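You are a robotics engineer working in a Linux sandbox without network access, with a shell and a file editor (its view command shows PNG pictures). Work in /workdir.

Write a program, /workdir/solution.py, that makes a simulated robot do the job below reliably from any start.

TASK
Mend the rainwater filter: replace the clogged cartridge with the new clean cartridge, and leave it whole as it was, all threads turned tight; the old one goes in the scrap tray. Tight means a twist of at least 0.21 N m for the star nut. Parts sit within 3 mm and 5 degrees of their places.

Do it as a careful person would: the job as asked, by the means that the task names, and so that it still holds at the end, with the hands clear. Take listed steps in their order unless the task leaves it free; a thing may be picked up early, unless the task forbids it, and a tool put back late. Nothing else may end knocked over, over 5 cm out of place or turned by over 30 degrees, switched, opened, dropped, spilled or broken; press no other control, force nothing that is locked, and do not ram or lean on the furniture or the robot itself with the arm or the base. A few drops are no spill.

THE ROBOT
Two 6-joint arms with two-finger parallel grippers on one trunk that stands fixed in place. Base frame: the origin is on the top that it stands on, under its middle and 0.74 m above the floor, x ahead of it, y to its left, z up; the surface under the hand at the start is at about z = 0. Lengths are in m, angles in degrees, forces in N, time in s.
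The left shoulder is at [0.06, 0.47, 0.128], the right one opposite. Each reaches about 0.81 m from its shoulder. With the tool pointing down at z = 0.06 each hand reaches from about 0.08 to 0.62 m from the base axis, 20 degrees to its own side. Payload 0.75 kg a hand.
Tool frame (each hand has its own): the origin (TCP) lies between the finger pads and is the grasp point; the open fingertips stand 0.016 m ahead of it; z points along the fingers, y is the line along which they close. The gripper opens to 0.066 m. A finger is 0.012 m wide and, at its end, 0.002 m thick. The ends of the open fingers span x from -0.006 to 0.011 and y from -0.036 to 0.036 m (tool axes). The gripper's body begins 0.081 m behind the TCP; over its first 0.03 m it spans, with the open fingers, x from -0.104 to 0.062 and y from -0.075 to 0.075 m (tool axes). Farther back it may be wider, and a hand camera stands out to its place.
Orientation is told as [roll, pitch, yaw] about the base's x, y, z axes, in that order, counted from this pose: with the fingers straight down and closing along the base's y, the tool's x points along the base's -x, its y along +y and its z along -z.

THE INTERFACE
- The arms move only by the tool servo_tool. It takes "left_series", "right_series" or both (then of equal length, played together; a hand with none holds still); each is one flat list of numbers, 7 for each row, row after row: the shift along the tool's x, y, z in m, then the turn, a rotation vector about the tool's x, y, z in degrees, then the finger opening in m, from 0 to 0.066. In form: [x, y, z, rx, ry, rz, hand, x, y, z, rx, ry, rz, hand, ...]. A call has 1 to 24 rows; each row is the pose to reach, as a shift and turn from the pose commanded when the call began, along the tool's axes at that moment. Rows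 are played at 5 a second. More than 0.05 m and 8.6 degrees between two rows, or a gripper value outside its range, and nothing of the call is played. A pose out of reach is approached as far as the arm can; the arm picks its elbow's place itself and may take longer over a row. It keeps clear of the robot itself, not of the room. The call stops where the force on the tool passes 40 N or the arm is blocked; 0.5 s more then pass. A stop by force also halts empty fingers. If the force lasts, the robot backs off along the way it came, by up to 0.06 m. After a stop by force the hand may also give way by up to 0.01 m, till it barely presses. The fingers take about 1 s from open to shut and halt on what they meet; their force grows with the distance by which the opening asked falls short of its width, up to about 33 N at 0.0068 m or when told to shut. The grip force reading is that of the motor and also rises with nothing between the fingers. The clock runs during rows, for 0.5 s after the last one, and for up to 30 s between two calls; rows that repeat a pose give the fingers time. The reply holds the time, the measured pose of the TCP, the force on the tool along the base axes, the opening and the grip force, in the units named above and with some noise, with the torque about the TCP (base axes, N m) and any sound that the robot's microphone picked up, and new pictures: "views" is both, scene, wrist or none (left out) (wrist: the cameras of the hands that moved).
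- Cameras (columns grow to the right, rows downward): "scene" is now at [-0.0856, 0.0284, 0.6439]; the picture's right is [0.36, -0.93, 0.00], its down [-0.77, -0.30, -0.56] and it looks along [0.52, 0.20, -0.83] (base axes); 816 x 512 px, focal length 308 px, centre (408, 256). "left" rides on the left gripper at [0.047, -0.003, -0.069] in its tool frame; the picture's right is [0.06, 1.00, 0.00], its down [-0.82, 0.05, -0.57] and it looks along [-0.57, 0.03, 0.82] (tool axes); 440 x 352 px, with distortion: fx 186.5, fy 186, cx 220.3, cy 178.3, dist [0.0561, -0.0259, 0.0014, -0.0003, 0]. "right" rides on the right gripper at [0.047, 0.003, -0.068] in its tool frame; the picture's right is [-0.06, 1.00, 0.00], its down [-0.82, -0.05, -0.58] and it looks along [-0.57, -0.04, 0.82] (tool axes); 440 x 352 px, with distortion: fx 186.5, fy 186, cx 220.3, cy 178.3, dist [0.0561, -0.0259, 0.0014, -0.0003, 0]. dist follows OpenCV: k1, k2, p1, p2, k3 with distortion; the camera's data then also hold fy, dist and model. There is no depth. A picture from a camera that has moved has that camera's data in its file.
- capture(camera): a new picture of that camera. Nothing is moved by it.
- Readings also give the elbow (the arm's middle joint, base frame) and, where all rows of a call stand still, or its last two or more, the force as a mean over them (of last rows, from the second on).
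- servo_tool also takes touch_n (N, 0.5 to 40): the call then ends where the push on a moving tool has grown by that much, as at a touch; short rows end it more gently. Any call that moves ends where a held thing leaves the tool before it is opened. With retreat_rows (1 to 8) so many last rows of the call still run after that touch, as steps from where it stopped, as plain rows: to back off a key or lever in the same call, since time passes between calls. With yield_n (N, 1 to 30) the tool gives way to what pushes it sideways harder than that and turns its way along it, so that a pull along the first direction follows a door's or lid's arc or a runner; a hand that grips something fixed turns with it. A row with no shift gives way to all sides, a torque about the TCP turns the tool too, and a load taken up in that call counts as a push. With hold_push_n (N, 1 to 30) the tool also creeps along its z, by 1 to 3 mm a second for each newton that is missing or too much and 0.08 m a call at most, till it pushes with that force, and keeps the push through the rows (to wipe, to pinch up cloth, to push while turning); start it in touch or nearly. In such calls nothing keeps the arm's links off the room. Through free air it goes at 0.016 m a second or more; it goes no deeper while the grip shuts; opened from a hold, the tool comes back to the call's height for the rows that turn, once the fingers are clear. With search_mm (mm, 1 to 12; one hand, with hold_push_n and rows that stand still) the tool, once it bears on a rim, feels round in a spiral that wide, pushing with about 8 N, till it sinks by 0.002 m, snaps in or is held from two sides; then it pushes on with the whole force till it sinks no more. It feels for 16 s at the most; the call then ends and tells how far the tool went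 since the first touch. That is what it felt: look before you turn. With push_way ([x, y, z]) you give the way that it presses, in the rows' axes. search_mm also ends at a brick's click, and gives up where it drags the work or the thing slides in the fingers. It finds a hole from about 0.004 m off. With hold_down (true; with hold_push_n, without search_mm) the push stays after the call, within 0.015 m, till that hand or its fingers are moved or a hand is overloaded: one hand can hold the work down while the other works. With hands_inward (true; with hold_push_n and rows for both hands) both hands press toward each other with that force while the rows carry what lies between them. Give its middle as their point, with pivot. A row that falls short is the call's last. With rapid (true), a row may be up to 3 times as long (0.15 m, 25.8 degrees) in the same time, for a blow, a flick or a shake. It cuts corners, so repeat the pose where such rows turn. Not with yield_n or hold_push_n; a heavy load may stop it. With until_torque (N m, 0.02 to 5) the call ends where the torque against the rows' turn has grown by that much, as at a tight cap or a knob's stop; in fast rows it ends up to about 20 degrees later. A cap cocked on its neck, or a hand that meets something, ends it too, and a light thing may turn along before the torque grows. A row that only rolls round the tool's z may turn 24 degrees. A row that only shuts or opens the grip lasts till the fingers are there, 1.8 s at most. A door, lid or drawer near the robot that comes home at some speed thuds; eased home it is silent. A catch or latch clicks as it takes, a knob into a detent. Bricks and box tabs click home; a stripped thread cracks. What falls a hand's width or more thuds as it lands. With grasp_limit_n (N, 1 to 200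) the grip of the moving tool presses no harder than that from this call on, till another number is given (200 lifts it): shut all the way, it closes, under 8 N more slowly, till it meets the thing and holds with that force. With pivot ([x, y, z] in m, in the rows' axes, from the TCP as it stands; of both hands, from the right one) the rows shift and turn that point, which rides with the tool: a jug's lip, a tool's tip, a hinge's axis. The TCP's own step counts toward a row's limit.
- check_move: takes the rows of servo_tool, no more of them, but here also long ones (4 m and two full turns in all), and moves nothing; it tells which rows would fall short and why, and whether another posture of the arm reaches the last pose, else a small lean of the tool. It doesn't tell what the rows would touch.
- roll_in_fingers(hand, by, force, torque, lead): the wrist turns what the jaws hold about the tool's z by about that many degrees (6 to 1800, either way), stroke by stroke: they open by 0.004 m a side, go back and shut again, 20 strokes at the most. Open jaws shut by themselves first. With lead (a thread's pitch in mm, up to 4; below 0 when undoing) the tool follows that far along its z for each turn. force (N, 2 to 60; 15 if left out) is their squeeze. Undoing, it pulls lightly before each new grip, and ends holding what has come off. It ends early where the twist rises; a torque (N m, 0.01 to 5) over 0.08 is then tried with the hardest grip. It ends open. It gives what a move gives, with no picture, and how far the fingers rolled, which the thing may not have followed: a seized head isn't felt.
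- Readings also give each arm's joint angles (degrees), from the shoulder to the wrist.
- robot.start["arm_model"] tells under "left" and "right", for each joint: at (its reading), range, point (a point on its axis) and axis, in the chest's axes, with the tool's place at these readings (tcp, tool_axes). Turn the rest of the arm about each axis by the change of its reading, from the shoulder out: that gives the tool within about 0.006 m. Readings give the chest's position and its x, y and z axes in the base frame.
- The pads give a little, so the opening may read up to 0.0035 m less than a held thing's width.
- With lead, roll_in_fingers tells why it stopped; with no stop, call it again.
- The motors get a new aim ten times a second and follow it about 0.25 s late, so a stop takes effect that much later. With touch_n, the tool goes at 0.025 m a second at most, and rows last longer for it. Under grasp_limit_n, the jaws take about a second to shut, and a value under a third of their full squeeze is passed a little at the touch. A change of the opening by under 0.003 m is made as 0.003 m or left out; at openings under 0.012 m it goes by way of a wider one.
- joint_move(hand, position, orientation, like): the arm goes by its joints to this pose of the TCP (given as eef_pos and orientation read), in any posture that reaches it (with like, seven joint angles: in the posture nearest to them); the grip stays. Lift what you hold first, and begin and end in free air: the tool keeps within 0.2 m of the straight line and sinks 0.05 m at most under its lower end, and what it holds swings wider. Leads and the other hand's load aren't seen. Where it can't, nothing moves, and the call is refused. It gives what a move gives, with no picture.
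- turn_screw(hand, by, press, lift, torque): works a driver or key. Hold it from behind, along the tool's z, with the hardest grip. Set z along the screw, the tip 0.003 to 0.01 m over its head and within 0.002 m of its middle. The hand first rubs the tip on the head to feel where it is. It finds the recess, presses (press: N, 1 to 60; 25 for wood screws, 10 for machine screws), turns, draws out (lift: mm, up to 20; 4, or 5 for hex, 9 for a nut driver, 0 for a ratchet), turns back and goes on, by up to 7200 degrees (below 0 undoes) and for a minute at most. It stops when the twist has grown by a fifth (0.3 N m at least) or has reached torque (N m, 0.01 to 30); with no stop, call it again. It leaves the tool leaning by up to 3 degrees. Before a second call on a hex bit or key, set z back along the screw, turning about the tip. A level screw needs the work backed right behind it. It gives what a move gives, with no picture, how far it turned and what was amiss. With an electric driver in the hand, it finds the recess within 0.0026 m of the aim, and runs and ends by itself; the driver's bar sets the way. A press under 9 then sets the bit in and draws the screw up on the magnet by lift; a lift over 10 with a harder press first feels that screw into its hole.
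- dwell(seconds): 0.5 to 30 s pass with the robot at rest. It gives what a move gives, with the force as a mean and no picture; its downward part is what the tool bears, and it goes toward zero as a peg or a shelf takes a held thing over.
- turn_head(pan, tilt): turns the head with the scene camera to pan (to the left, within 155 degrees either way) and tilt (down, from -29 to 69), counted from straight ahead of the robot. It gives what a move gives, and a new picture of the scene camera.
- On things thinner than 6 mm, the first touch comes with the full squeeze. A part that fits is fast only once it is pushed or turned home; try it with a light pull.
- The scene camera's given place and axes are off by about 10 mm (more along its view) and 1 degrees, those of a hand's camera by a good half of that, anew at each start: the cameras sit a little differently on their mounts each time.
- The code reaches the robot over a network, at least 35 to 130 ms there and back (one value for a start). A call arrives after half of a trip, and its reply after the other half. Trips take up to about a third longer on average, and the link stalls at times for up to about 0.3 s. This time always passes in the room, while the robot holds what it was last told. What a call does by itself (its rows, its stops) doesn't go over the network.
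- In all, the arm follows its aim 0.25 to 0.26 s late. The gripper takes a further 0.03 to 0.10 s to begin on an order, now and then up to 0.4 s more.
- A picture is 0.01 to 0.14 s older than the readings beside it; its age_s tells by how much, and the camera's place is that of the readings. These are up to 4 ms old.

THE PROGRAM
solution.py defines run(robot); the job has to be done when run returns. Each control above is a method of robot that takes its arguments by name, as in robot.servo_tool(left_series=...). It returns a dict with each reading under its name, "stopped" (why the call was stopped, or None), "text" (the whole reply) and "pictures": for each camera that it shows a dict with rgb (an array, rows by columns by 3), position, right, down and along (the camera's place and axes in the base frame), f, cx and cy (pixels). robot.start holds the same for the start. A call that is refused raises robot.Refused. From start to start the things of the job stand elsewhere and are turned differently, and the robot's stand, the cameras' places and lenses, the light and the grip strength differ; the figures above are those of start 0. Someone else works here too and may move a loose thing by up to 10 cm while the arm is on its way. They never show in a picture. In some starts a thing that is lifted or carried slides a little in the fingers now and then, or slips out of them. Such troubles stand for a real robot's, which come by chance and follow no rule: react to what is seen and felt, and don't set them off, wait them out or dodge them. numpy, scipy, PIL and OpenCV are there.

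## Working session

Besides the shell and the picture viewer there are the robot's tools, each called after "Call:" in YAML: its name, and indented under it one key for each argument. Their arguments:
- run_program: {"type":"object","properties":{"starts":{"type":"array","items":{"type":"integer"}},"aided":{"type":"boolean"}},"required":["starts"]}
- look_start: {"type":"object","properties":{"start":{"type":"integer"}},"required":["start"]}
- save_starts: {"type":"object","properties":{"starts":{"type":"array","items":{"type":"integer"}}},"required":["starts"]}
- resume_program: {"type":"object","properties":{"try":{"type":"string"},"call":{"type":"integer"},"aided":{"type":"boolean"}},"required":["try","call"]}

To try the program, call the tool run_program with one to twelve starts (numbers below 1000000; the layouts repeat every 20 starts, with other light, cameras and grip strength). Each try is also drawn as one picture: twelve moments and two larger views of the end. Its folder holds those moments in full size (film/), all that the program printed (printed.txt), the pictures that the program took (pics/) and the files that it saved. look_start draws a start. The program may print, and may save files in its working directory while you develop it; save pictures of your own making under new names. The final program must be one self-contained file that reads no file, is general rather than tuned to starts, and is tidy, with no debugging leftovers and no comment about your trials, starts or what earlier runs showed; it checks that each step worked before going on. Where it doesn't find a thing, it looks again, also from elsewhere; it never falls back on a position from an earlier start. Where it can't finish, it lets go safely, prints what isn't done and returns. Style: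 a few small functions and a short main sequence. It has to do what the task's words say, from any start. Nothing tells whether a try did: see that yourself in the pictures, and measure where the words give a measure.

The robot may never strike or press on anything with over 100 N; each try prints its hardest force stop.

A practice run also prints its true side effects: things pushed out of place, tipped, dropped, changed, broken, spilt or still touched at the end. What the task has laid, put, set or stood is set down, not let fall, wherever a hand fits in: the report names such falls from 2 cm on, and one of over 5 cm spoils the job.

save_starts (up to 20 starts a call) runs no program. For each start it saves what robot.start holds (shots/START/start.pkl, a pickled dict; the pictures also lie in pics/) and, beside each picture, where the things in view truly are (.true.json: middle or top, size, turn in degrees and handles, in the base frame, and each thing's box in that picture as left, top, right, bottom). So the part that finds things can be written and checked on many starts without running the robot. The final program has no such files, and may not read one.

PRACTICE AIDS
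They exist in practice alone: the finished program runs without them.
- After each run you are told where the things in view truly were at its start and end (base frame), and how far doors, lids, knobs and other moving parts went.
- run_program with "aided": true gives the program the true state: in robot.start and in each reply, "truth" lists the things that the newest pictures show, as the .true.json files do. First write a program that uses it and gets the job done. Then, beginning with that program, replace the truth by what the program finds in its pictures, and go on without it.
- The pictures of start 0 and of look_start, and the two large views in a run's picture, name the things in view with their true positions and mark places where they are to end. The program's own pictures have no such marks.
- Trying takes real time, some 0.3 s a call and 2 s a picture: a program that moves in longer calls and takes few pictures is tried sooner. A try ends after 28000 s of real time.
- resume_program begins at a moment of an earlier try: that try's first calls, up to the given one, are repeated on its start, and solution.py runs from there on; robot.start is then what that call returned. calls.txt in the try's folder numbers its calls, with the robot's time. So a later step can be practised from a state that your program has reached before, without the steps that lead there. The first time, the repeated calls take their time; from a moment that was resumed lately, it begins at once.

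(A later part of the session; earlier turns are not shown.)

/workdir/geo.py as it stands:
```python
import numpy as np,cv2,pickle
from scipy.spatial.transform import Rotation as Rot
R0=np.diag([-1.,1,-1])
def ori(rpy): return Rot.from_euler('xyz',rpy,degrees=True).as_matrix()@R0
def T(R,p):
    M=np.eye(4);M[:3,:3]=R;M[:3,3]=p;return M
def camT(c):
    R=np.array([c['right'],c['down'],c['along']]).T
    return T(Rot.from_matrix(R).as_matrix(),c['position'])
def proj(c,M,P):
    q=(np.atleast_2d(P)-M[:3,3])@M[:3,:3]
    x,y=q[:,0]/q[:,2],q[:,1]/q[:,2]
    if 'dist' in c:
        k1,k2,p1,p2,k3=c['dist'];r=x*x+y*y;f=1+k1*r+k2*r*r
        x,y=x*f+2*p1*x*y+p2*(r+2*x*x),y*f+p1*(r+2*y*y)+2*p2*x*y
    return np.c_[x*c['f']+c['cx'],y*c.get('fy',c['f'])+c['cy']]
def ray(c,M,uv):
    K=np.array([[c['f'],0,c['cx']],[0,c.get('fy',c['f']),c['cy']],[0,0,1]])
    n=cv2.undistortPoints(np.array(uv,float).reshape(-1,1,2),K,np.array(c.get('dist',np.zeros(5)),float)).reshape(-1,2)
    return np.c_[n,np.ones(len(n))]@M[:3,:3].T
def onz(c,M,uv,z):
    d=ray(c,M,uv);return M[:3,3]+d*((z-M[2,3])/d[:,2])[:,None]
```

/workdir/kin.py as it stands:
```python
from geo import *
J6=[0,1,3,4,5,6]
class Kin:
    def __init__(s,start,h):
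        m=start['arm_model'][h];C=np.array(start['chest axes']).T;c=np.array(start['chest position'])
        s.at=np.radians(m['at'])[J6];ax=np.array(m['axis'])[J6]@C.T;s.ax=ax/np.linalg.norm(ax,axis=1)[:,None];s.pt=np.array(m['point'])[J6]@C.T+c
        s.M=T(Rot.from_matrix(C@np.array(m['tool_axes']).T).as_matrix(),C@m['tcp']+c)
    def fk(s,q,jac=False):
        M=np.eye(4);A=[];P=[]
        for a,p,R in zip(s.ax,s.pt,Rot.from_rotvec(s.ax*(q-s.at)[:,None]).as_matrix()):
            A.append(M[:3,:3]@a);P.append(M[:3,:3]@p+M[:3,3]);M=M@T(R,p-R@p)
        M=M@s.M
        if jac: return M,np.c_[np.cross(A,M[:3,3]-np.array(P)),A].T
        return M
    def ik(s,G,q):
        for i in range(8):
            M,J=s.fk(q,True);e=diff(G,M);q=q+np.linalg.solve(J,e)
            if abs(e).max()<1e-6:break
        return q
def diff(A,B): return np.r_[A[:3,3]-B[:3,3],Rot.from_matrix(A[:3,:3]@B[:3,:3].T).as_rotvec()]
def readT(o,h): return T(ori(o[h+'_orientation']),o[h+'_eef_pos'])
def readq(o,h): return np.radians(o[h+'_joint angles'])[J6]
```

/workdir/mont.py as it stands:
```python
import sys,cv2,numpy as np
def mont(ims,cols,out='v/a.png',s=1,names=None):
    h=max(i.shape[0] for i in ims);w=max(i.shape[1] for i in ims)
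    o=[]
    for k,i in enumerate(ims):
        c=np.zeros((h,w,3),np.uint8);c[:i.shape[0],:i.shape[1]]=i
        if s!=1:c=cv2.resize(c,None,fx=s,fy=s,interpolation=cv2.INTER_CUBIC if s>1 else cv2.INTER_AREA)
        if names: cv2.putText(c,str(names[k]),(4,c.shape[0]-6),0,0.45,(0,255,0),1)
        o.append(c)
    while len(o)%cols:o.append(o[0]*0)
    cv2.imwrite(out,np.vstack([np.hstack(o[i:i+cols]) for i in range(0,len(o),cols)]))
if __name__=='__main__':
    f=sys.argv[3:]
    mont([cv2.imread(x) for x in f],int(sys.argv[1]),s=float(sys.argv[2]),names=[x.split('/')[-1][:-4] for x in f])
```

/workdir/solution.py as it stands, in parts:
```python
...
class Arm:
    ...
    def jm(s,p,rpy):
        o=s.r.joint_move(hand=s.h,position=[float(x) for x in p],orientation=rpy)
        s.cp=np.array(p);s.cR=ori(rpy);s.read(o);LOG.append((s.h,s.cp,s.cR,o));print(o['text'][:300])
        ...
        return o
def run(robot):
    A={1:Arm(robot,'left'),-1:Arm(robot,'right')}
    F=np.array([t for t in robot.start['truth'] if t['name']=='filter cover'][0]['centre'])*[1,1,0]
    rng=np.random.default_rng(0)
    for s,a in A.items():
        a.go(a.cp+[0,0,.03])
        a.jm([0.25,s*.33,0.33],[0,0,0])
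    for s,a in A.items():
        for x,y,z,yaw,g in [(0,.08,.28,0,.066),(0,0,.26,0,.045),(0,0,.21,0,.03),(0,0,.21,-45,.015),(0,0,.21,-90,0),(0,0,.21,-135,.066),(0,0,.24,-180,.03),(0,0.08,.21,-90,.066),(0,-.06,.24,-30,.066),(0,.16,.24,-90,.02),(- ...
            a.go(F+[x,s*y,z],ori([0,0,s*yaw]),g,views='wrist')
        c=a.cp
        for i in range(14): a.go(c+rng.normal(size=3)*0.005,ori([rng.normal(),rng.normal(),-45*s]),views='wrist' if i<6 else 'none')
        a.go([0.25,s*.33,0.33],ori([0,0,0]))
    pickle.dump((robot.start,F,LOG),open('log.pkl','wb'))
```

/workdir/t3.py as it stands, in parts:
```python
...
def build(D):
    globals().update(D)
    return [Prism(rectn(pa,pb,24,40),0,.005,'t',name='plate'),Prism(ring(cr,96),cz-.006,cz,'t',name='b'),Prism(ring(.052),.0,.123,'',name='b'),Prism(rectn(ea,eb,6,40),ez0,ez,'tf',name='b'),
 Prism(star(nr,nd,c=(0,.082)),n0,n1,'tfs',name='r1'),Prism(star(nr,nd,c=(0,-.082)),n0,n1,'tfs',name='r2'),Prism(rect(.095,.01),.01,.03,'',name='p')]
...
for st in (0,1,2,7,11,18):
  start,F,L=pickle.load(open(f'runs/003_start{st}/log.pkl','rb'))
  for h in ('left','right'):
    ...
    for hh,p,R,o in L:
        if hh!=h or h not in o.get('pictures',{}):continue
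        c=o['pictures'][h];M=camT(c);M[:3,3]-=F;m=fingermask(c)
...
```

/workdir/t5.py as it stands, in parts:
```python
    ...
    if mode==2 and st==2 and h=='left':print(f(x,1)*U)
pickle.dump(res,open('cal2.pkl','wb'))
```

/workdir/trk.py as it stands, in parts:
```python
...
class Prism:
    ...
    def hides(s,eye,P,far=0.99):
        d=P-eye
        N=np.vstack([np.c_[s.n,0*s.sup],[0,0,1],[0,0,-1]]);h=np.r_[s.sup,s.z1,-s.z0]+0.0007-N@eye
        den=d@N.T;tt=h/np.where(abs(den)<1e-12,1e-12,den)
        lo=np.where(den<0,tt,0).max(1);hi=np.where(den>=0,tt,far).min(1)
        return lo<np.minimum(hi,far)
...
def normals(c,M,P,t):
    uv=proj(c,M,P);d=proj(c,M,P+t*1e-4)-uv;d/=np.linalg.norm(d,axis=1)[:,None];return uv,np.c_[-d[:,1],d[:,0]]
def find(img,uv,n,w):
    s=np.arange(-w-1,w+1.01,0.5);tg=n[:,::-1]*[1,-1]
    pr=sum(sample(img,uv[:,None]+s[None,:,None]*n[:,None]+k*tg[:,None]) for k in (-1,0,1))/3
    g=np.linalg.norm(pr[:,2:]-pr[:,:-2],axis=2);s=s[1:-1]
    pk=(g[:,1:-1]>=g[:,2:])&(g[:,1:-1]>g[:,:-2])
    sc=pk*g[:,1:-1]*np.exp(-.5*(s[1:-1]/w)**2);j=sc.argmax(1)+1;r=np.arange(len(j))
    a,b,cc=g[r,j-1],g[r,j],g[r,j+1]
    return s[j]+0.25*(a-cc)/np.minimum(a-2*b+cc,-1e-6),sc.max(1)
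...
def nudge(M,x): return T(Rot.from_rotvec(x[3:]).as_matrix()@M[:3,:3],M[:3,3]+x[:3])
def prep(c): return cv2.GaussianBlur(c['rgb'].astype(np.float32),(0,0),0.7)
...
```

```bash
cd /workdir
cat > t6.py <<'EOF'
from kin import *
from trk import *
from mont import mont
np.set_printoptions(suppress=True,linewidth=200,precision=2)
R=pickle.load(open('cal2.pkl','rb'));U=np.repeat([1000,57.3],3)
# A B C D E
W=np.array([[12,14,-15],[6,2,16],[6,0,16],[-6,0,16],[-14,0,-25]])*1e-3
def pts(W,g):
    P=[];t=[]
    for s in (1,-1):
        V=(W+[0,g/2,0])*[1,s,1]
        for a,b,u in ((0,1,np.linspace(0.0,.93,14)),(1,2,[.5]),(2,3,np.linspace(.2,.8,4)),(3,4,np.linspace(.07,1,14))):
            P+=[V[a]+(V[b]-V[a])*k for k in u];t+=[(V[b]-V[a])/np.linalg.norm(V[b]-V[a])]*len(u)
    return np.array(P),np.array(t)
def meas(c,M,W,g,w):
    P,t=pts(W,g);uv,n=normals(c,M,P,t);d,gr=find(c['img'],uv,n,w);return P,uv,n,d,np.clip(gr/15,0,1)**2/(1+(d/(w/3))**2)
cams={}
for st in (0,1,2,7,11,18):
  start,F,L=pickle.load(open(f'runs/003_start{st}/log.pkl','rb'))
  for h in ('left','right'):
    V=[(o['pictures'][h],o[h+'_opening']) for hh,p,Rr,o in L if hh==h and h in o.get('pictures',{})][:14]
    V=[v for v in V if v[1]>0.01]
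    for c,g in V:c['img']=prep(c)
    X,x=R[st,h];x=x[6:12].copy()
    best=max(((sum(meas(c,nudge(X,x+[0,0,dz,0,0,0]),W,g,5)[4].sum() for c,g in V[:4]),dz) for dz in np.arange(-.012,.012,.001)))
    x0=x.copy();x[2]+=best[1];cams[st,h]=[X,x,V,x0]
free=[(0,0),(0,1),(1,0),(1,1),(2,0),(2,1),(3,0),(3,1),(4,0),(4,1)]
for w in (10,10,8,8,6,6,4,4,3,3,2,2,2,2):
    N=len(cams)*6+len(free);A=np.zeros((N,N));b=np.zeros(N);md=[]
    for k,(X,x,V,x0) in enumerate(cams.values()):
        ix=np.r_[k*6:k*6+6,N-len(free):N]
        for c,g in V:
            M=nudge(X,x);P,uv,n,d,wt=meas(c,M,W,g,w);md.append(np.median(abs(d)))
            J=[((proj(c,nudge(X,x+e*1e-6),P)-uv)*n).sum(1)/1e-6 for e in np.eye(6)]
            for f in free:
                W2=W.copy();W2[f]+=1e-6;J.append(((proj(c,M,pts(W2,g)[0])-uv)*n).sum(1)/1e-6)
            J=np.array(J).T;A[np.ix_(ix,ix)]+=J.T@(J*wt[:,None]);b[ix]+=J.T@(wt*d)
        pr=1/np.repeat([.005,.007],3)**2;A[ix[:6],ix[:6]]+=pr;b[ix[:6]]-=pr*x
    A[np.arange(N),np.arange(N)]+=1e3
    dx=np.linalg.solve(A,b)
    for k,v in enumerate(cams.values()):v[1]+=dx[k*6:k*6+6]
    for f,e in zip(free,dx[-len(free):]):W[f]+=e
print(np.mean(md),(W*1000).round(2).tolist())
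ims=[]
for k,(X,x,V,x0) in cams.items():
    print(k,x*U,x0*U,X[:3,3]*1000)
    c,g=V[1];im=cv2.resize(c['rgb'][...,::-1].copy(),None,fx=2,fy=2,interpolation=cv2.INTER_CUBIC)
    for u in (proj(c,nudge(X,x),pts(W,g)[0])+.5)*2-.5: cv2.circle(im,(int(u[0]*16),int(u[1]*16)),18,(0,255,0),-1,cv2.LINE_AA,4)
    ims.append(im[250:560,120:760])
mont(ims[4:10],2)
pickle.dump({k:v[:2] for k,v in cams.items()},open('mounts.pkl','wb'))
EOF
time python3 t6.py
```

```text
0.1004136408535907 [[13.15, 15.39, -15.0], [7.09, 1.59, 16.0], [7.08, 0.01, 16.0], [-2.8, -0.04, 16.0], [-17.84, 4.14, -25.0]]
(0, 'left') [-0.79  0.7   5.88 -0.36 -0.27 -0.56] [ 0.4   1.81  2.15 -0.32 -0.37 -0.02] [ 46.88  -2.34 -67.56]
(0, 'right') [ 4.88  0.54 -3.35 -0.32  0.19  0.45] [ 6.33  0.19 -1.15 -0.46  0.26  0.06] [ 47.38   2.79 -68.86]
(1, 'left') [-2.01  6.67  4.86  0.19  0.12  0.02] [-0.39  6.62  1.58  0.27  0.13  0.01] [ 47.55  -2.67 -67.8 ]
(1, 'right') [ 6.84  2.23 -4.82  0.24 -0.09  0.22] [ 7.85  1.82 -3.62  0.15 -0.04  0.07] [ 47.06   2.59 -68.77]
(2, 'left') [-5.67  0.16 12.89 -0.16 -0.61  0.16] [-3.93  0.53  5.36 -0.06 -0.7   0.07] [ 47.41  -2.66 -67.63]
(2, 'right') [ 1.14  0.78 -6.03 -0.43 -0.09  0.7 ] [ 2.02 -0.07 -8.23 -0.54 -0.08  0.01] [ 46.89   2.7  -68.85]
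(7, 'left') [  8.06  -1.74 -10.12  -0.6    0.21  -0.83] [ 9.49 -0.93 -3.22 -0.55  0.19 -0.03] [ 47.09  -2.59 -67.75]
(7, 'right') [-7.81 -3.96  1.21  0.    0.09 -0.06] [-6.44 -4.27 -0.68 -0.15  0.05  0.12] [ 47.06   2.49 -68.91]
(11, 'left') [-10.59  -3.13  14.14   0.22   0.26  -0.53] [-9.92 -2.08 11.07  0.24  0.31 -0.  ] [ 46.71  -2.75 -67.96]
(11, 'right') [-3.76  3.46 10.28  0.25 -0.16  0.15] [-2.39  3.43  2.55  0.21 -0.17 -0.03] [ 47.15   2.93 -68.75]
(18, 'left') [ 3.33  5.58 -2.4   0.24  0.12  0.04] [ 4.95  5.92  0.05  0.41  0.05 -0.01] [ 47.41  -2.63 -67.8 ]
(18, 'right') [  6.37  -1.21 -12.34  -0.18   0.29   0.47] [ 7.71 -1.79 -7.37 -0.29  0.34  0.03] [ 46.27   2.49 -67.65]
real	0m10.752s
user	0m10.065s
sys	0m0.696s
```

View /workdir/v/a.png

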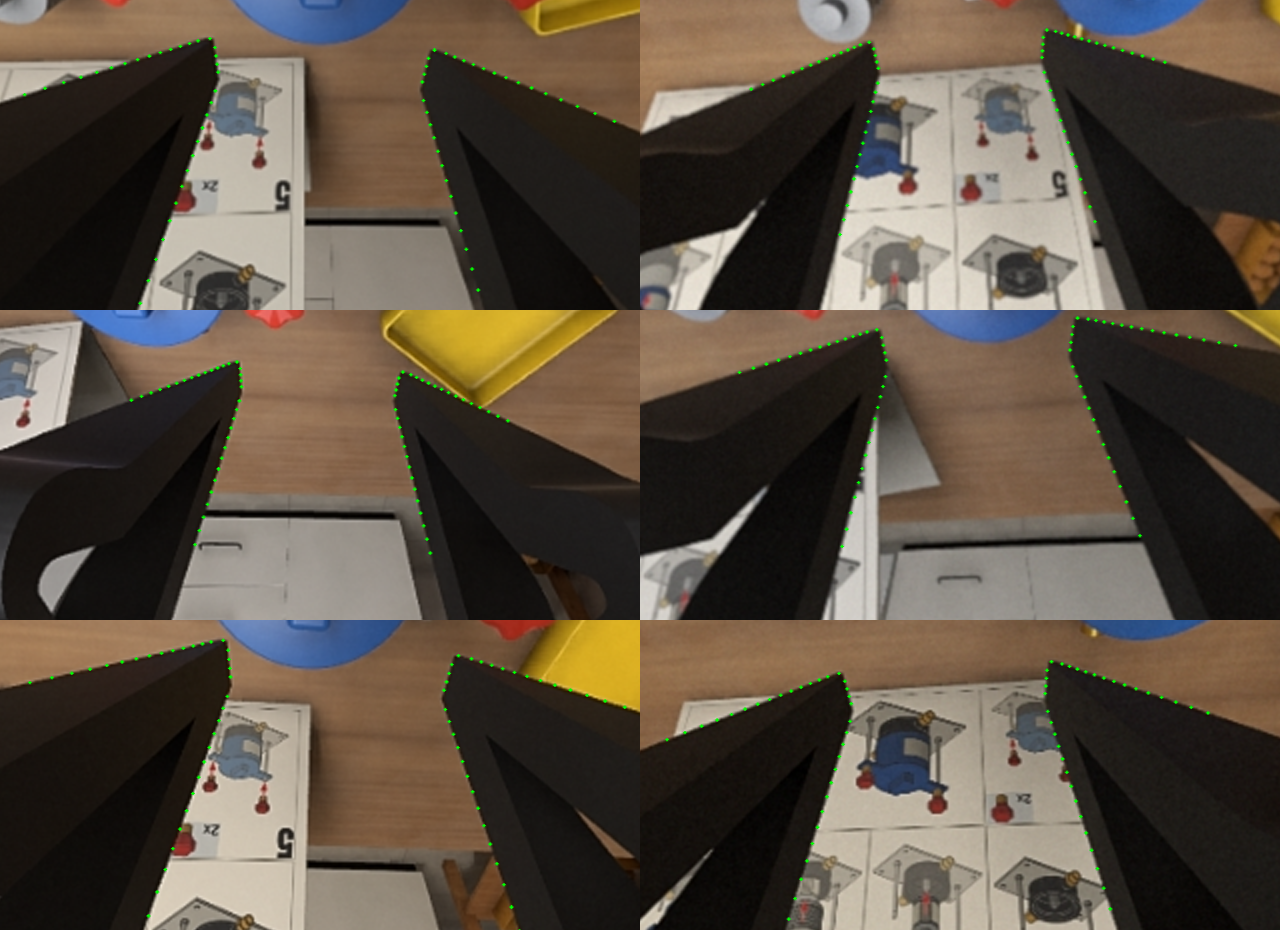

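```bash
cd /workdir; mkdir -p src
cat > src/a_geometry.py <<'EOF'
"""Change the cartridge of the rainwater filter.

The bolted filter is the landmark: each hand learns where it truly is by matching the filter's
outline in its own camera. Loose parts, standing or held, are measured by their outlines too.
Poses are 4 x 4 matrices in the base frame; lengths are in m, angles in rad unless said otherwise.
"""
import cv2
import numpy as np
from scipy import ndimage
from scipy.spatial.transform import Rotation

inv, norm = np.linalg.inv, np.linalg.norm
DEG = np.pi / 180
UP = np.array([0.0, 0.0, 1.0])
FINGERS_DOWN = np.diag([-1.0, 1.0, -1.0])
OPEN = 0.066
STUD_Y = 0.082


class Failed(Exception):
    """A step could not be done."""


# ---------------------------------------------------------------- poses and shapes

def pose_of(position, rotation=np.eye(3)):
    pose = np.eye(4)
    pose[:3, :3], pose[:3, 3] = rotation, position
    return pose


def turn(vector):
    return Rotation.from_rotvec(vector).as_matrix()


def nudged(pose, step):
    """The pose shifted by step[:3] and turned about its own origin by step[3:]."""
    return pose_of(pose[:3, 3] + step[:3], turn(step[3:]) @ pose[:3, :3])


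def step_to(goal, pose):
    spin = Rotation.from_matrix(goal[:3, :3] @ pose[:3, :3].T).as_rotvec()
    return np.r_[goal[:3, 3] - pose[:3, 3], spin]


def raised(pose, height):
    return pose_of(UP * height) @ pose


def at_height(pose, z):
    return raised(pose, z - pose[2, 3])


def apply(pose, points):
    return points @ pose[:3, :3].T + pose[:3, 3]


def yaw_of(pose):
    return np.arctan2(-pose[0, 1], pose[1, 1])


def tilt_of(pose):
    return np.arccos(np.clip(pose[2, 2], -1, 1))


def wrapped(angle, period=2 * np.pi):
    return (angle + period / 2) % period - period / 2


def slopes(function, size):
    """The Jacobian of a function at zero."""
    zero = function(np.zeros(size))
    return np.array([function(1e-6 * unit) - zero for unit in np.eye(size)]).T / 1e-6


def spread(mm, degrees):
    """The covariance of a pose from its standard deviations."""
    return np.diag(np.r_[np.ones(3) * mm / 1000, np.ones(3) * degrees * DEG] ** 2)


def ring(radius, y=0.0, lobes=0.0):
    count = 48 if lobes else int(np.clip(radius * 1800, 16, 72))
    angle = np.arange(count) * 2 * np.pi / count
    radii = radius + lobes * np.cos(6 * angle)
    return np.c_[radii * np.cos(angle), radii * np.sin(angle) + y]


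def oblong(half_x, half_y):
    corners = np.array([[1, -1], [1, 1], [-1, 1], [-1, -1], [1, -1]]) * [half_x, half_y]
    return np.vstack([np.linspace(a, b, int(norm(b - a) / 0.004) + 1, endpoint=False)
                      for a, b in zip(corners, corners[1:])])


class Prism:
    """An upright piece of a part. `edges` names those that show: the top's far and near rim,
    the foot and the sides. No edge shows against another prism of the same `paint`."""

    def __init__(self, corners, foot, top, edges="", paint=None):
        self.corners, self.foot, self.top, self.edges, self.paint = corners, foot, top, edges, paint
        sides = np.roll(corners, -1, 0) - corners
        self.middles = corners + sides / 2
        self.tangents = np.c_[sides, np.zeros(len(sides))] / norm(sides, axis=1)[:, None]
        self.normals = np.cross(self.tangents, UP)
        self.faces = np.vstack([np.unique(self.normals.round(6), axis=0), UP, -UP])
        self.limits = np.r_[(self.faces[:-2, :2] @ corners.T).max(1), top, -foot]

    def outline(self, eye):
        """Rows of point and tangent along the edges that are seen from the eye."""
        front = ((eye[:2] - self.middles) * self.normals[:, :2]).sum(1) > 0
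        rims = {"far": (self.top, ~front & (eye[2] > self.top)), "near": (self.top, front),
                "foot": (self.foot, front | (eye[2] < self.foot))}
        rows = [np.c_[self.middles, np.full(len(front), z), self.tangents][shown & (name in self.edges)]
                for name, (z, shown) in rims.items()]
        if "sides" in self.edges:
            rows += [np.r_[corner, z, UP] for corner in self.corners[front != np.roll(front, 1)]
                     for z in np.arange(self.foot + 0.003, self.top - 0.001, 0.005)]
        return np.vstack(rows)

    def crosses(self, eye, points, reach):
        """Which lines of sight meet the prism within `reach` times the way to their point."""
        rate = (points - eye) @ self.faces.T + 1e-12
        hit = (self.limits + 0.0005 - self.faces @ eye) / rate
        return np.where(rate < 0, hit, 0).max(1) < np.where(rate > 0, hit, reach).min(1).clip(max=reach)


class Part:
    """A rigid thing. Its origin is where it is gripped, `height` over its foot."""

    def __init__(self, name, prisms, height=0.0, width=0.0, period=None):
        self.name, self.prisms, self.height, self.width, self.period = name, prisms, height, width, period
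        self.radius = max(norm(prism.corners, axis=1).max() for prism in prisms)
        self.top = max(prism.top for prism in prisms) - height
        self.pose = self.seat = None
        self.fixed = False

    def frame(self):
        return self.pose @ pose_of(-UP * self.height)


def make_base():
    studs = [Prism(ring(0.004, y), 0.012, 0.138) for y in (STUD_Y, -STUD_Y)]
    return Part("base", studs + [Prism(oblong(0.0584, 0.1033), 0, 0.005, "far"),
                                 Prism(oblong(0.095, 0.009), 0.012, 0.032),
                                 Prism(ring(0.052), 0.006, 0.046)])


def make_cover():
    return Part("cover", [Prism(ring(0.0528), 0, 0.0772, "far", "blue"),
                          Prism(oblong(0.0129, 0.0949), 0.0712, 0.078, "far foot", "blue"),
                          Prism(oblong(0.025, 0.008), 0.079, 0.098)], 0.098, 0.016, 2 * np.pi)


def make_nut(name):
    return Part(name, [Prism(ring(0.0154, lobes=0.0014), 0.0244, 0.0367, "far foot sides"),
                       Prism(ring(0.008), 0, 0.023)], 0.033, 0.031, np.pi / 3)


def make_basket():
    return Part("basket", [Prism(ring(0.04), 0, 0.07, "far near sides")], 0.08, 0.02)


def make_cartridge(name):
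    return Part(name, [Prism(ring(0.028), 0, 0.062, "far near foot sides"),
                       Prism(ring(0.01), 0.063, 0.078)], 0.078, 0.02)


def make_tray():
    return Part("scrap tray", [Prism(oblong(0.075, 0.075), 0, 0.035, "far foot")], 0, 0, np.pi / 2)


EOF
cat > src/b_vision.py <<'EOF'
# ---------------------------------------------------------------- pictures

FINGER = np.array([[14.45, 15.39, -15], [8.39, 1.59, 16], [8.38, 0, 16], [-1.5, 0, 16],
                   [-16.54, 4.14, -25]]) / 1000


def camera_pose(picture):
    axes = np.array([picture["right"], picture["down"], picture["along"]]).T
    return pose_of(picture["position"], Rotation.from_matrix(axes).as_matrix())


def sample(image, pixels):
    pixels = np.nan_to_num(pixels).clip(-1e4, 1e4).astype(np.float32)
    return cv2.remap(image, pixels[..., 0], pixels[..., 1], cv2.INTER_LINEAR,
                     borderMode=cv2.BORDER_REPLICATE)


class View:
    """A picture with the pose of its camera; `blind` marks what the fingers cover."""

    def __init__(self, picture, pose):
        self.rgb, self.pose = np.asarray(picture["rgb"], np.uint8), pose
        self.focal = np.array([picture["f"], picture.get("fy", picture["f"])])
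        self.centre = np.array([picture["cx"], picture["cy"]])
        self.dist = np.array(picture.get("dist", np.zeros(5)), float)
        self.smooth = cv2.GaussianBlur(self.rgb.astype(np.float32), (0, 0), 0.7)
        self.blind = np.pad(np.zeros(np.array(self.rgb.shape[:2]) - 8, np.uint8), 4, constant_values=1)

    def pixels(self, points):
        local = apply(inv(self.pose), points)
        x, y = (np.clip(local[..., i] / np.maximum(local[..., 2], 1e-3), -1.5, 1.5) for i in (0, 1))
        k1, k2, p1, p2, k3 = self.dist
        r = x * x + y * y
        gain = 1 + r * (k1 + r * (k2 + r * k3))
        bent = np.stack([x * gain + 2 * p1 * x * y + p2 * (r + 2 * x * x),
                         y * gain + 2 * p2 * x * y + p1 * (r + 2 * y * y)], -1)
        return bent * self.focal + self.centre

    def on_level(self, pixels, z):
        """Where the pixels' lines of sight meet the height z."""
        flat = (np.reshape(pixels, (-1, 1, 2)) - self.centre) / self.focal
        flat = cv2.undistortPoints(flat, np.eye(3), self.dist)[:, 0]
        rays = np.c_[flat, np.ones(len(flat))] @ self.pose[:3, :3].T
        return self.pose[:3, 3] + rays * ((z - self.pose[2, 3]) / np.minimum(rays[:, 2:], -1e-3))

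    def shows(self, pixels):
        return sample(self.blind, np.reshape(pixels, (-1, 1, 2)))[:, 0] == 0

    def across(self, outline):
        """The outline's pixels and the directions across it."""
        pixels = self.pixels(outline[:, :3])
        along = self.pixels(outline[:, :3] + 1e-4 * outline[:, 3:]) - pixels
        return pixels, along[:, ::-1] * [-1, 1] / (norm(along, axis=1)[:, None] + 1e-12)

    def contrast(self, pixels, normals, offsets):
        """The change of colour per pixel at these offsets across an outline."""
        line = pixels[:, None] + offsets[:, None] * normals[:, None]
        half, along = normals[:, None] / 2, normals[:, None, ::-1] * [1, -1]
        return norm(sum(sample(self.smooth, line + k * along + half)
                        - sample(self.smooth, line + k * along - half) for k in (-1, 0, 1)), axis=2) / 3

    def edges_near(self, pixels, normals, window):
        """The offset and the strength of the likeliest edge beside each pixel."""
        offsets = np.arange(-window - 0.5, window + 0.6, 0.5)
        strength = self.contrast(pixels, normals, offsets)
        before, here, after = strength[:, :-2], strength[:, 1:-1], strength[:, 2:]
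        score = (here > before) * (here >= after) * here * np.exp(-0.5 * (offsets[1:-1] / window) ** 2)
        exact = offsets[1:-1] + 0.25 * (before - after) / np.minimum(before - 2 * here + after, -1e-6)
        best = np.arange(len(pixels)), score.argmax(1)
        return exact[best].clip(-window, window), score[best]

    def patches(self, colour):
        """The pixels of each patch of a strong colour, the largest first."""
        red, green, blue = np.moveaxis(self.smooth + 8, 2, 0)
        mask = {"red": (red > 1.9 * green) & (green < 1.35 * blue) & (red > 1.6 * blue),
                "blue": (blue > 1.45 * red) & (blue > 1.1 * green),
                "yellow": (green > 2.0 * blue) & (green > 0.68 * red)}[colour]
        labels, _ = ndimage.label(ndimage.binary_opening(mask & (self.blind == 0)))
        found = [np.c_[x, y] for y, x in ndimage.value_indices(labels, ignore_value=0).values()]
        return sorted((pixels for pixels in found if len(pixels) > 25), key=len, reverse=True)


def seen_outline(view, part, parts):
    """The part's edges in the base frame, without those that something hides."""
    frame, eye = part.frame(), view.pose[:3, 3]
    pieces = [(prism, inv(other.frame())) for other in {part, *parts} for prism in other.prisms]
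    seen = [np.zeros((0, 6))]
    for prism in part.prisms:
        rows = prism.outline(apply(inv(frame), eye))
        if not len(rows):
            continue
        rows = np.c_[apply(frame, rows[:, :3]), rows[:, 3:] @ frame[:3, :3].T]
        rows = rows[view.shows(view.pixels(rows[:, :3]))]
        for other, back in pieces:
            if other is not prism:
                reach = 3 if prism.paint and prism.paint == other.paint else 0.99
                rows = rows[~other.crosses(apply(back, eye), apply(back, rows[:, :3]), reach)]
        seen.append(rows)
    return np.vstack(seen)


class Match:
    """Lays outlines on the edges in their views by one rigid step about `pivot`.

    `outlines` gives pairs of view and outline for such a motion. `share` is the part of the
    outlines that ends on an edge, and `weight` how well the edges pin the step down."""

    def __init__(self, outlines, pivot, doubt, windows=(6, 4, 3, 2, 2), first=np.zeros(6)):
        self.pivot, self.step = pose_of(pivot), first
        self.share, self.count, self.weight = 0.0, 0, np.zeros((6, 6))
        for window in windows:
            found = [self.measure(view, outline, window)
                     for view, outline in outlines(self.motion()) if len(outline)]
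            if found:
                self.improve(*map(np.concatenate, zip(*found)), inv(doubt), window)

    def motion(self, more=0):
        return nudged(self.pivot, self.step + more) @ inv(self.pivot)

    def measure(self, view, outline, window):
        pixels, normals = view.across(outline)
        points = apply(inv(self.motion()), outline[:, :3])
        rates = slopes(lambda more: (view.pixels(apply(self.motion(more), points)) * normals).sum(1), 6)
        return (rates, *view.edges_near(pixels, normals, window))

    def improve(self, rates, offsets, strength, prior, window):
        more = np.zeros(6)
        for _ in range(4):
            trust = np.clip(strength / 12, 0, 1) ** 2 / (1 + (4 * (offsets - rates @ more) / window) ** 2)
            self.weight = rates.T @ (rates * trust[:, None])
            more = np.linalg.solve(self.weight + prior, rates.T @ (trust * offsets) - prior @ self.step)
        self.step, self.count = self.step + more, len(offsets)
        self.share = np.mean((abs(offsets - rates @ more) < 1) & (strength > 4))


def moved(outline, motion):
    return np.c_[apply(motion, outline[:, :3]), outline[:, 3:] @ motion[:3, :3].T]


def match_landmarks(view, parts, doubt, **options):
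    """Matches the fixed parts about the camera, which thus truly lies the opposite step away."""
    believed = view.pose

    def outlines(motion):
        view.pose = inv(motion) @ believed
        outline = np.vstack([seen_outline(view, part, parts) for part in parts if part.fixed])
        view.pose = believed
        return [(view, moved(outline, motion))]
    return Match(outlines, believed[:3, 3], doubt, **options)


def match_part(views, part, parts, guess, doubt, **options):
    """Matches one part near a guess; the result also has the `pose` that fits."""
    believed = part.pose

    def outlines(motion):
        part.pose = motion @ guess
        return [(view, seen_outline(view, part, parts)) for view in views]
    match = Match(outlines, guess[:3, 3], doubt, **options)
    part.pose, match.pose = believed, match.motion() @ guess
    return match


def finger_corners(opening):
    return [(FINGER + [0, opening / 2, 0]) * [1, side, 1] for side in (1, -1)]


def finger_outline(opening):
    """The fingers' edges in the tool frame, with the finger always on the same side."""
    return np.array([np.r_[a + (b - a) * (k + 0.5) / count, side * (b - a) / norm(b - a)]
                     for side, corners in zip((1, -1), finger_corners(opening))
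                     for a, b, count in zip(corners, corners[1:], (14, 1, 4, 14)) for k in range(count)])


def blind_fingers(view, tool, opening):
    for corners in finger_corners(opening):
        edge = view.pixels(apply(tool, corners))
        outer, inner = edge[0] + 6 * (edge[0] - edge[1]), edge[4] + 6 * (edge[4] - edge[3])
        shape = [np.vstack([outer, edge, inner]).round().astype(np.int32)]
        cv2.fillPoly(view.blind, shape, 1)
        cv2.polylines(view.blind, shape, True, 1, 7)


def find_mount(shots):
    """The camera's true pose in the tool frame, from pairs of a view in that frame and an opening."""
    shifts = np.mgrid[-9:10, -9:10, -12:13].reshape(3, -1).T * 0.002
    score = 0
    for view, opening in shots:
        outline = finger_outline(opening)
        pixels, normals = view.pixels(outline[:, :3] + shifts[:, None]), view.across(outline)[1]
        light = np.log(view.smooth.max(2) + 10)
        score += (sample(light, pixels - 3 * normals) - sample(light, pixels + 3 * normals)).clip(-1, 1).sum(1)
    told = shots[0][0].pose
    match = Match(lambda motion: [(view, moved(finger_outline(opening), motion)) for view, opening in shots],
                  told[:3, 3], spread(20, 1.5), (5, 4, 3, 2, 2), np.r_[shifts[abs(score).argmax()], 0, 0, 0])
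    return inv(match.motion()) @ told if match.share > 0.7 else None


EOF
cat > src/c_arm.py <<'EOF'
# ---------------------------------------------------------------- arms

JOINTS = [0, 1, 3, 4, 5, 6]
SAG = np.array([0, -0.7, -0.55, 0, 0.1, 0]) * DEG
FRICTION = np.array([0.13, 0.68, 0.42, 0.13, 0.25, 0.2]) * DEG
PLAY = np.array([0.1, 0.15, 0.15, 0.25, 0.25, 0.25]) * DEG
MISREAD = np.r_[np.array([1, 1, 1.2, 3.5, 2.5, 2.5]) * DEG, 0.015, 0.015, 0.006, 0.6 * DEG, 0.6 * DEG, 1.5 * DEG]


class Chain:
    """An arm's kinematics as its motors tell them."""

    def __init__(self, start, side):
        model = start["arm_model"][side]
        chest = pose_of(start["chest position"], np.transpose(start["chest axes"]))
        self.zero = np.radians(model["at"])[JOINTS]
        self.limits = np.radians(model["range"])[JOINTS]
        axes = np.array(model["axis"])[JOINTS] @ chest[:3, :3].T
        self.axes = axes / norm(axes, axis=1)[:, None]
        self.points = apply(chest, np.array(model["point"])[JOINTS])
        tool = chest @ pose_of(model["tcp"], np.transpose(model["tool_axes"]))
        self.tool = pose_of(tool[:3, 3], Rotation.from_matrix(tool[:3, :3]).as_matrix())

    def forward(self, angles):
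        """The tool's pose and its Jacobian."""
        pose, axes, points = np.eye(4), [], []
        for axis, point, spin in zip(self.axes, self.points, turn(self.axes * (angles - self.zero)[:, None])):
            axes.append(pose[:3, :3] @ axis)
            points.append(apply(pose, point))
            pose = pose @ pose_of(point - spin @ point, spin)
        pose = pose @ self.tool
        return pose, np.c_[np.cross(axes, pose[:3, 3] - points), axes].T

    def solve(self, goal, angles):
        for _ in range(30):
            pose, rates = self.forward(angles)
            change = np.linalg.solve(rates.T @ rates + 1e-6 * np.eye(6), rates.T @ step_to(goal, pose))
            angles = angles + change / max(1, abs(change).max() / 0.4)
            angles[2] = max(angles[2], 5 * DEG)
            if abs(change).max() < 1e-5:
                break
        return angles


class Arm:
    """One arm, moved by where its tool truly is.

    `errors` holds what the pictures have taught: the joints' offsets, the shift of the stand, and
    the joints' play just now. `slack` is how far each joint's aim leads it against its friction."""

    def __init__(self, robot, side):
        self.robot, self.side, self.sign = robot, side, 1 if side == "left" else -1
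        self.chain = Chain(robot.start, side)
        self.shoulder = self.chain.points[1]
        self.errors, self.doubt = np.zeros(18), np.diag(np.r_[MISREAD, PLAY] ** 2)
        self.angles, self.slack = self.chain.zero, np.zeros(6)
        self.grip, self.mount, self.held, self.hold = OPEN, None, None, None
        self.read(robot.start)

    def read(self, reply, ordered=0):
        self.reply, self.opening = reply, reply[self.side + "_opening"]
        spin = Rotation.from_euler("xyz", reply[self.side + "_orientation"], degrees=True).as_matrix()
        self.told = pose_of(reply[self.side + "_eef_pos"], spin @ FINGERS_DOWN)
        angles = self.chain.solve(self.told, np.radians(reply[self.side + "_joint angles"])[JOINTS])
        went, self.angles = angles - self.angles, angles
        self.slack = np.clip(self.slack + ordered - went, -FRICTION, FRICTION)
        kept = np.r_[np.ones(12), np.full(6, np.exp(-0.02 - norm(went) / 0.2))]
        self.errors = self.errors * kept
        self.doubt = self.doubt * np.outer(kept, kept) + np.diag(np.r_[MISREAD, PLAY] ** 2 * (1 - kept ** 2))
        self.update()

    def update(self):
        self.pose = self.true_pose(self.errors)
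        if self.held:
            self.held.pose = self.pose @ self.hold

    def true_pose(self, errors):
        return nudged(np.eye(4), errors[6:12]) @ self.chain.forward(self.angles + errors[:6] + errors[12:])[0]

    def angles_for(self, goal, near):
        offsets = self.errors[:6] + self.errors[12:]
        return self.chain.solve(inv(nudged(np.eye(4), self.errors[6:12])) @ goal, near + offsets) - offsets

    def play(self, poses, **options):
        """Sends the tool through the poses, leading each joint by its friction."""
        angles, slack = self.angles, self.slack
        first = angles + slack + SAG
        back, rows = inv(self.chain.forward(first)[0]), []
        for pose in poses:
            angles, before = self.angles_for(pose, angles), angles
            slack = np.clip(slack + 12 * (angles - before), -FRICTION, FRICTION)
            step = step_to(back @ self.chain.forward(angles + slack + SAG)[0], np.eye(4))
            rows += [*step[:3], *step[3:] / DEG, self.grip]
        reply = self.robot.servo_tool(**{self.side + "_series": [float(x) for x in rows]}, **options)
        self.read(reply, angles + slack + SAG - first)

    def move(self, goal, pace=0.03, **options):
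        """A straight move of `pace` a row, with a row of rest at its end."""
        step = step_to(goal, self.pose)
        count = int(max(norm(step[:3]) / pace, norm(step[3:]) / (6.5 * DEG))) + 1
        poses = [nudged(self.pose, step * (row + 1) / count) for row in range(count)] + [goal]
        for row in range(0, len(poses), 24):
            self.play(poses[row:row + 24], **options)
            if self.reply["stopped"]:
                break

    def settle(self, goal, pace=0.03, within=0.0006):
        for _ in range(4):
            self.move(goal, pace)
            miss = step_to(goal, self.pose)
            if norm(miss * [1, 1, 0.5, 0.05, 0.05, 0.03]) < within:
                break

    def set_grip(self, opening, **options):
        self.grip = opening
        self.read(self.robot.servo_tool(**{self.side + "_series": [0.0] * 6 + [float(opening)]}, **options))

    def picture(self):
        reply = self.robot.capture(camera=self.side)
        if self.side + "_eef_pos" in reply:
            self.read(reply)
        return reply["pictures"][self.side]

    def view(self):
        picture = self.picture()
        view = View(picture, self.pose @ self.mount)
        blind_fingers(view, self.pose, self.opening)
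        return view

    def camera_rates(self):
        camera = self.pose @ self.mount
        return slopes(lambda more: step_to(self.true_pose(self.errors + more) @ self.mount, camera), 18)

    def camera_doubt(self):
        rates = self.camera_rates()
        return rates @ self.doubt @ rates.T

    def learn(self, view, match):
        """Takes in where the landmarks put the camera."""
        camera, before = inv(match.motion()) @ view.pose, self.errors
        for _ in range(3):
            rates = self.camera_rates()
            doubt = inv(inv(self.doubt) + rates.T @ match.weight @ rates)
            miss = step_to(camera, self.pose @ self.mount) + rates @ (self.errors - before)
            self.errors = before + doubt @ rates.T @ match.weight @ miss
            self.update()
        self.doubt, view.pose = doubt, self.pose @ self.mount


EOF
cat > src/dev.py <<'EOF'

# ================= development wrapper
import pickle, traceback, time, base64
np.set_printoptions(suppress=True, linewidth=200, precision=2)
U = np.repeat([1000, 1 / DEG], 3)
LINES = []; SHOTS = []; STATES = {}
class Rec:
    def __init__(s, robot): s.r = robot; s.start = robot.start; s.Refused = robot.Refused; s.log = []; s.truth = {}; s.n = 0
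    def __reduce__(s): return (type(None), ())
    def __getattr__(s, k):
        if k.startswith('__'): raise AttributeError(k)
        def f(**a):
            s.n += 1
            o = getattr(s.r, k)(**a); s.log.append((k, a, o))
            if o.get('truth'): s.truth = o['truth']
            ex = [l for l in o['text'].split('\n') if l.split(':')[0] not in KEYS and 'joints allow' not in l and 'mean' not in l.split(':')[0]]
            if (ex or o['stopped']) and k != 'capture': dbg('  >', k, o['stopped'], ex)
            s.t = o.get('time_s', getattr(s, '__dict__').get('t', 0))
            return o
        return f
KEYS = {h + k for h in ('left_', 'right_') for k in ('eef_pos', 'orientation', 'ft_force', 'torque', 'opening', 'finger_force', 'joint angles', 'elbow')} | {'time_s', 'chest position', 'chest axes', 'head pan, tilt'}
REC = None
def dbg(*a): LINES.append(f"[{REC.n} {REC.__dict__.get('t', 0)}] " + ' '.join(f'{x:.3g}' if isinstance(x, float) else str(x) for x in a))
def tru(*names): return [(t['name'], t.get('centre'), t['yaw'], t.get('tilt')) for t in REC.truth if any(n in t['name'] for n in names)]
def overlay(view, parts, s=2):
    im = cv2.resize(view.rgb[..., ::-1].copy(), None, fx=s, fy=s, interpolation=cv2.INTER_CUBIC)
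    for p in parts:
        o = seen_outline(view, p, parts)
        for u in (view.pixels(o[:, :3]) + .5) * s - .5: cv2.circle(im, (int(u[0] * 16), int(u[1] * 16)), 14, (0, 255, 0) if p.fixed else (255, 0, 255), -1, cv2.LINE_AA, 4)
    return im
def shot(view, parts, tag=''): cv2.imwrite(f'o{REC.n:03d}{tag}.jpg', overlay(view, parts))
def checkpoint(obj): STATES[REC.n] = dumps(obj); dbg('checkpoint')
import io
class _P(pickle.Pickler):
    def persistent_id(s, o): return o.__name__ if isinstance(o, type) and globals().get(o.__name__) is o and o.__module__ == Rec.__module__ else 'REC' if isinstance(o, Rec) else None
class _U(pickle.Unpickler):
    def persistent_load(s, k): return globals()[k]
def dumps(o): f = io.BytesIO(); _P(f).dump(o); return f.getvalue()
def loads(b): return _U(io.BytesIO(b)).load()
def run(robot):
    global REC
    REC = Rec(robot)
    try: experiment(REC)
    except Exception: dbg(traceback.format_exc()); print(traceback.format_exc()[-300:])
    finally:
        open('dbg.txt', 'w').write('\n'.join(LINES) + '\n')
        pickle.dump(STATES, open('states.pkl', 'wb'))
        strip = lambda o: {**o, 'pictures': {k: {a: b for a, b in v.items() if a != 'rgb'} for k, v in o.get('pictures', {}).items()}}
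        pickle.dump((strip(robot.start), [(k, a, strip(o)) for k, a, o in REC.log]), open('log.pkl', 'wb'))
EOF
cat > build.py <<'EOF'
#!/usr/bin/env python3
"""build.py final | build.py exp.py [run_dir call]"""
import sys,glob,pickle,base64
s=''.join(open(f).read() for f in sorted(glob.glob('src/[a-z]_*.py')))
if sys.argv[1]!='final':
    s=s.replace('def run(robot):','def real_run(robot):')+open('src/dev.py').read()
    if len(sys.argv)>2: s+='STATE=base64.b64decode(%r)\n'%base64.b64encode(pickle.load(open(sys.argv[2]+'/states.pkl','rb'))[int(sys.argv[3])])
    s+=open(sys.argv[1]).read()
open('solution.py','w').write(s.rstrip()+'\n');compile(s,'solution.py','exec')
EOF
chmod +x build.py
cat > e_common.py <<'EOF'
def down(p,yaw=0): return pose_of(p,turn(UP*yaw)@FINGERS_DOWN)
def look(a,parts,tag='',wide=False):
    v=a.view();d=a.camera_doubt();rng=np.random.default_rng(0);p0=a.pose
    for i in range(40 if wide else 1):
        m=match_landmarks(v,parts,d,first=rng.multivariate_normal(np.zeros(6),d)*(i>0),windows=(14,10,7,5,3,2,2) if wide else (5,3,2,2))
        if m.share>.8:break
    if m.share>.6:a.learn(v,m)
    dbg('look',a.side,i,m.share,m.count,step_to(a.pose,p0)*U);shot(v,parts,tag);return v
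def setup(robot):
    F=np.array([t for t in robot.start['truth'] if t['name']=='filter cover'][0]['centre'])*[1,1,0]
    parts=[make_base(),make_cover(),make_nut('l'),make_nut('r')]
    for p,o in zip(parts,([0,0,0],[0,0,.046],[0,STUD_Y,.124],[0,-STUD_Y,.124])):
        p.pose=p.seat=pose_of(F+o+UP*p.height);p.fixed=True
    A=[Arm(robot,'left'),Arm(robot,'right')]
    for a in A:a.move(down([.25,a.sign*.33,.29]))
    robot.turn_head(pan=0,tilt=60)
    for a in A:
        a.move(down(F+[0,a.sign*.07,.25]));shots=[]
        for g in (.02,.04,.066):
            a.set_grip(g);p=a.picture();shots.append((View(p,inv(a.told)@camera_pose(p)),a.opening))
        a.mount=find_mount(shots);dbg('mount',step_to(a.mount,shots[0][0].pose)*U)
        look(a,parts,wide=True)
        for p,y in (([0,.08,.22],-70),([0,.03,.21],0)):
            g=down(F+np.array(p)*[1,a.sign,1],a.sign*y*DEG)
            for i in range(3):
                a.move(g);dbg('miss',step_to(g,a.pose)*U,a.slack/FRICTION)
            look(a,parts)
        a.move(down([.25,a.sign*.33,.29]))
    return F,parts,A
EOF
cat e_common.py > e1.py; cat >> e1.py <<'EOF'
def experiment(robot):
    dbg(robot.capture(camera='left')['text'])
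    F,parts,A=S=setup(robot);checkpoint(S)
    for a,n in zip(A,parts[2:]):
        g=down(n.pose[:3,3],-a.sign*60*DEG)
        a.move(raised(g,.07));a.settle(raised(g,.03));look(a,parts);a.grip=.05
        a.settle(g,.01);look(a,parts);a.settle(g);dbg('miss',step_to(g,a.pose)*U)
        n.fixed=False
        a.set_grip(0);dbg('open',a.opening,step_to(g,a.pose)*U);look(a,parts);checkpoint(S)
        a.read(robot.roll_in_fingers(hand=a.side,by=-1800,lead=-1.25));dbg(a.opening,step_to(a.pose,g)*U);look(a,parts);dbg(tru('nut'));checkpoint(S)
        break
EOF
./build.py e1.py
```

```text
(no output)
```

Call:
run_program:
  starts: [0]
  aided: true

```text
start 0: the program ran to its end; ended at 150 s after 52 calls; force stops 0; side effects: none; picture: runs/004_start0/film.png
truly, at the start (base frame, m): clean cartridge middle [0.246, -0.156, 0.039], turned 179.0 degrees; filter cover middle [0.27, 0.03, 0.095], turned -90.0 degrees; star nut middle [0.27, 0.112, 0.143], turned -90.0 degrees; star nut middle [0.27, -0.052, 0.143], turned -90.0 degrees; scrap top [0.344, 0.344, 0.004], turned -69.0 degrees; leaflet middle [0.491, -0.23, 0.133], turned -86.0 degrees; scrap tray middle [0.344, 0.344, 0.018], turned -69.0 degrees
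truly, at the end (base frame, m): clean cartridge middle [0.246, -0.156, 0.039], turned 179.0 degrees; filter cover middle [0.27, 0.03, 0.095], turned -90.0 degrees; star nut middle [0.27, 0.112, 0.145], turned 178.0 degrees; star nut middle [0.27, -0.052, 0.143], turned -90.0 degrees; scrap top [0.344, 0.344, 0.004], turned -69.0 degrees; scrap tray middle [0.344, 0.344, 0.018], turned -69.0 degrees; leaflet middle [0.491, -0.23, 0.133], turned -86.0 degrees
```

```bash
cd /workdir; d=$(ls -d runs/* | tail -1); cat $d/dbg.txt | cut -c1-400; ls $d $d/pics | tr '\n' ' '; tail -3 $d/calls.txt
```

```text
[1 0] taken
[11 12.8] mount [ 1.15  0.91  5.79 -0.46 -0.27 -0.62]
[12 12.8] look left 0 0.957 235 [ 1.49  1.49  0.01  1.05 -0.5  -0.7 ]
[13 16.5] miss [-0.    0.61  0.86  0.08 -0.24  0.02] [-0.4  -1.    1.   -0.9  -0.78 -0.51]
[14 17.6] miss [ 0.29 -0.29 -0.24  0.14 -0.11  0.02] [ 1.   -0.81  0.69 -1.    1.    1.  ]
[15 18.6] miss [ 0.48  0.62 -0.96 -0.15  0.1   0.11] [-0.37  0.82 -0.16  0.24 -0.24  0.68]
[16 18.6] look left 0 0.953 213 [ 0.2  -0.15 -0.32 -0.09  0.18  0.14]
[17 21.9] miss [ 0.02  0.65 -1.49 -0.17  0.26  0.3 ] [-0.03  0.69  0.37  1.   -0.65  1.  ]
[18 23.0] miss [-0.27  1.25 -0.27  0.03 -0.04 -0.  ] [-1.   -1.    1.    0.64 -1.    0.87]
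[19 24.1] miss [-1.27 -0.25  1.42 -0.07 -0.14 -0.2 ] [ 0.5  -1.    0.93 -1.   -0.75 -0.69]
[20 24.1] look left 0 0.935 245 [ 0.23  0.13 -0.17  0.06 -0.08  0.02]
[28 34.2] mount [ 6.18  1.11 -3.44 -0.43  0.29  0.54]
[29 34.2] look right 39 0.374 131 [0. 0. 0. 0. 0. 0.]
[30 39.8] miss [ 1.   -0.3   5.2   0.72 -0.37  0.1 ] [-1.   -1.    0.46  0.91 -1.   -1.  ]
[31 40.8] miss [-0.3   1.    0.3  -0.03 -0.09 -0.1 ] [-0.   -0.72 -1.   -0.88 -0.38  0.08]
[32 41.8] miss [-0.5   0.8  -1.4  -0.09  0.03 -0.1 ] [ 1.    1.   -0.97 -1.    0.69  1.  ]
[33 41.8] look right 0 0.254 209 [0. 0. 0. 0. 0. 0.]
[34 45.2] miss [ 0.6 -0.2 -1.2 -0.4  0.   0.1] [ 0.95  1.   -1.   -0.29  1.    0.26]
[35 46.3] miss [ 0.1 -0.6  0.3 -0.1  0.   0.1] [ 0.14  0.94 -0.96 -1.    1.   -1.  ]
[36 47.3] miss [ 0.3  0.4  0.2  0.2 -0.1  0.1] [-1.    0.05 -0.21 -1.   -0.01 -1.  ]
[37 47.3] look right 0 0.266 263 [0. 0. 0. 0. 0. 0.]
[38 50.8] checkpoint
[44 58.1] look left 0 0.903 196 [-0.01  0.28 -0.17 -0.02  0.06  0.08]
[46 59.9] look left 0 0.903 154 [-0.09  0.06 -0.14 -0.02  0.05  0.05]
[48 62.2] miss [ 0.08 -0.28  0.47 -0.24  0.07  0.08]
[49 63.5] open 0.0295 [ 0.18  0.02  0.47  0.02  0.23 -0.01]
[50 63.5] look left 0 0.984 62 [ 0.03  0.16 -0.04  0.04 -0.   -0.  ]
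[50 63.5] checkpoint
[51 63.5]   > roll_in_fingers None ['fingers rolled: -629.0', 'strokes: 5']
[51 149.6] 0.0655 [ -0.06  -0.32 -16.     0.49   1.76 146.9 ]
[52 149.6] look left 0 1 66 [-0.37  0.12  0.02 -0.01  0.01  0.02]
[52 149.6] [('star nut', [0.27, 0.112, 0.145], 178.0, 0), ('star nut', [0.27, -0.052, 0.143], -90.0, 0)]
[52 149.6] checkpoint
runs/004_start0: calls.txt dbg.txt film film.png log.pkl o012.jpg o016.jpg o020.jpg o029.jpg o033.jpg o037.jpg o044.jpg o046.jpg o050.jpg o052.jpg pics printed.txt solution.py states.pkl  runs/004_start0/pics: 000_left.json 000_left.png 000_right.json 000_right.png 000_scene.json 000_scene.png 001_left.json 001_left.png 004_scene.json 004_scene.png 007_left.json 007_left.png 010_left.json 010_left.png 012_left.json 012_left.png 013_left.json 013_left.png 018_left.json 018_left.png 023_left.json 023_left.png 028_right.json 028_right.png 031_right.json 031_right.png 033_right.json 033_right.png 034_right.json 034_right.png 039_right.json 039_right.png 044_right.json 044_right.png 053_left.json 053_left.png 055_left.json 055_left.png 060_left.json 060_left.png 063_left.json 063_left.png 50 63.6 s capture
51 149.6 s roll_in_fingers
52 149.7 s capture
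```

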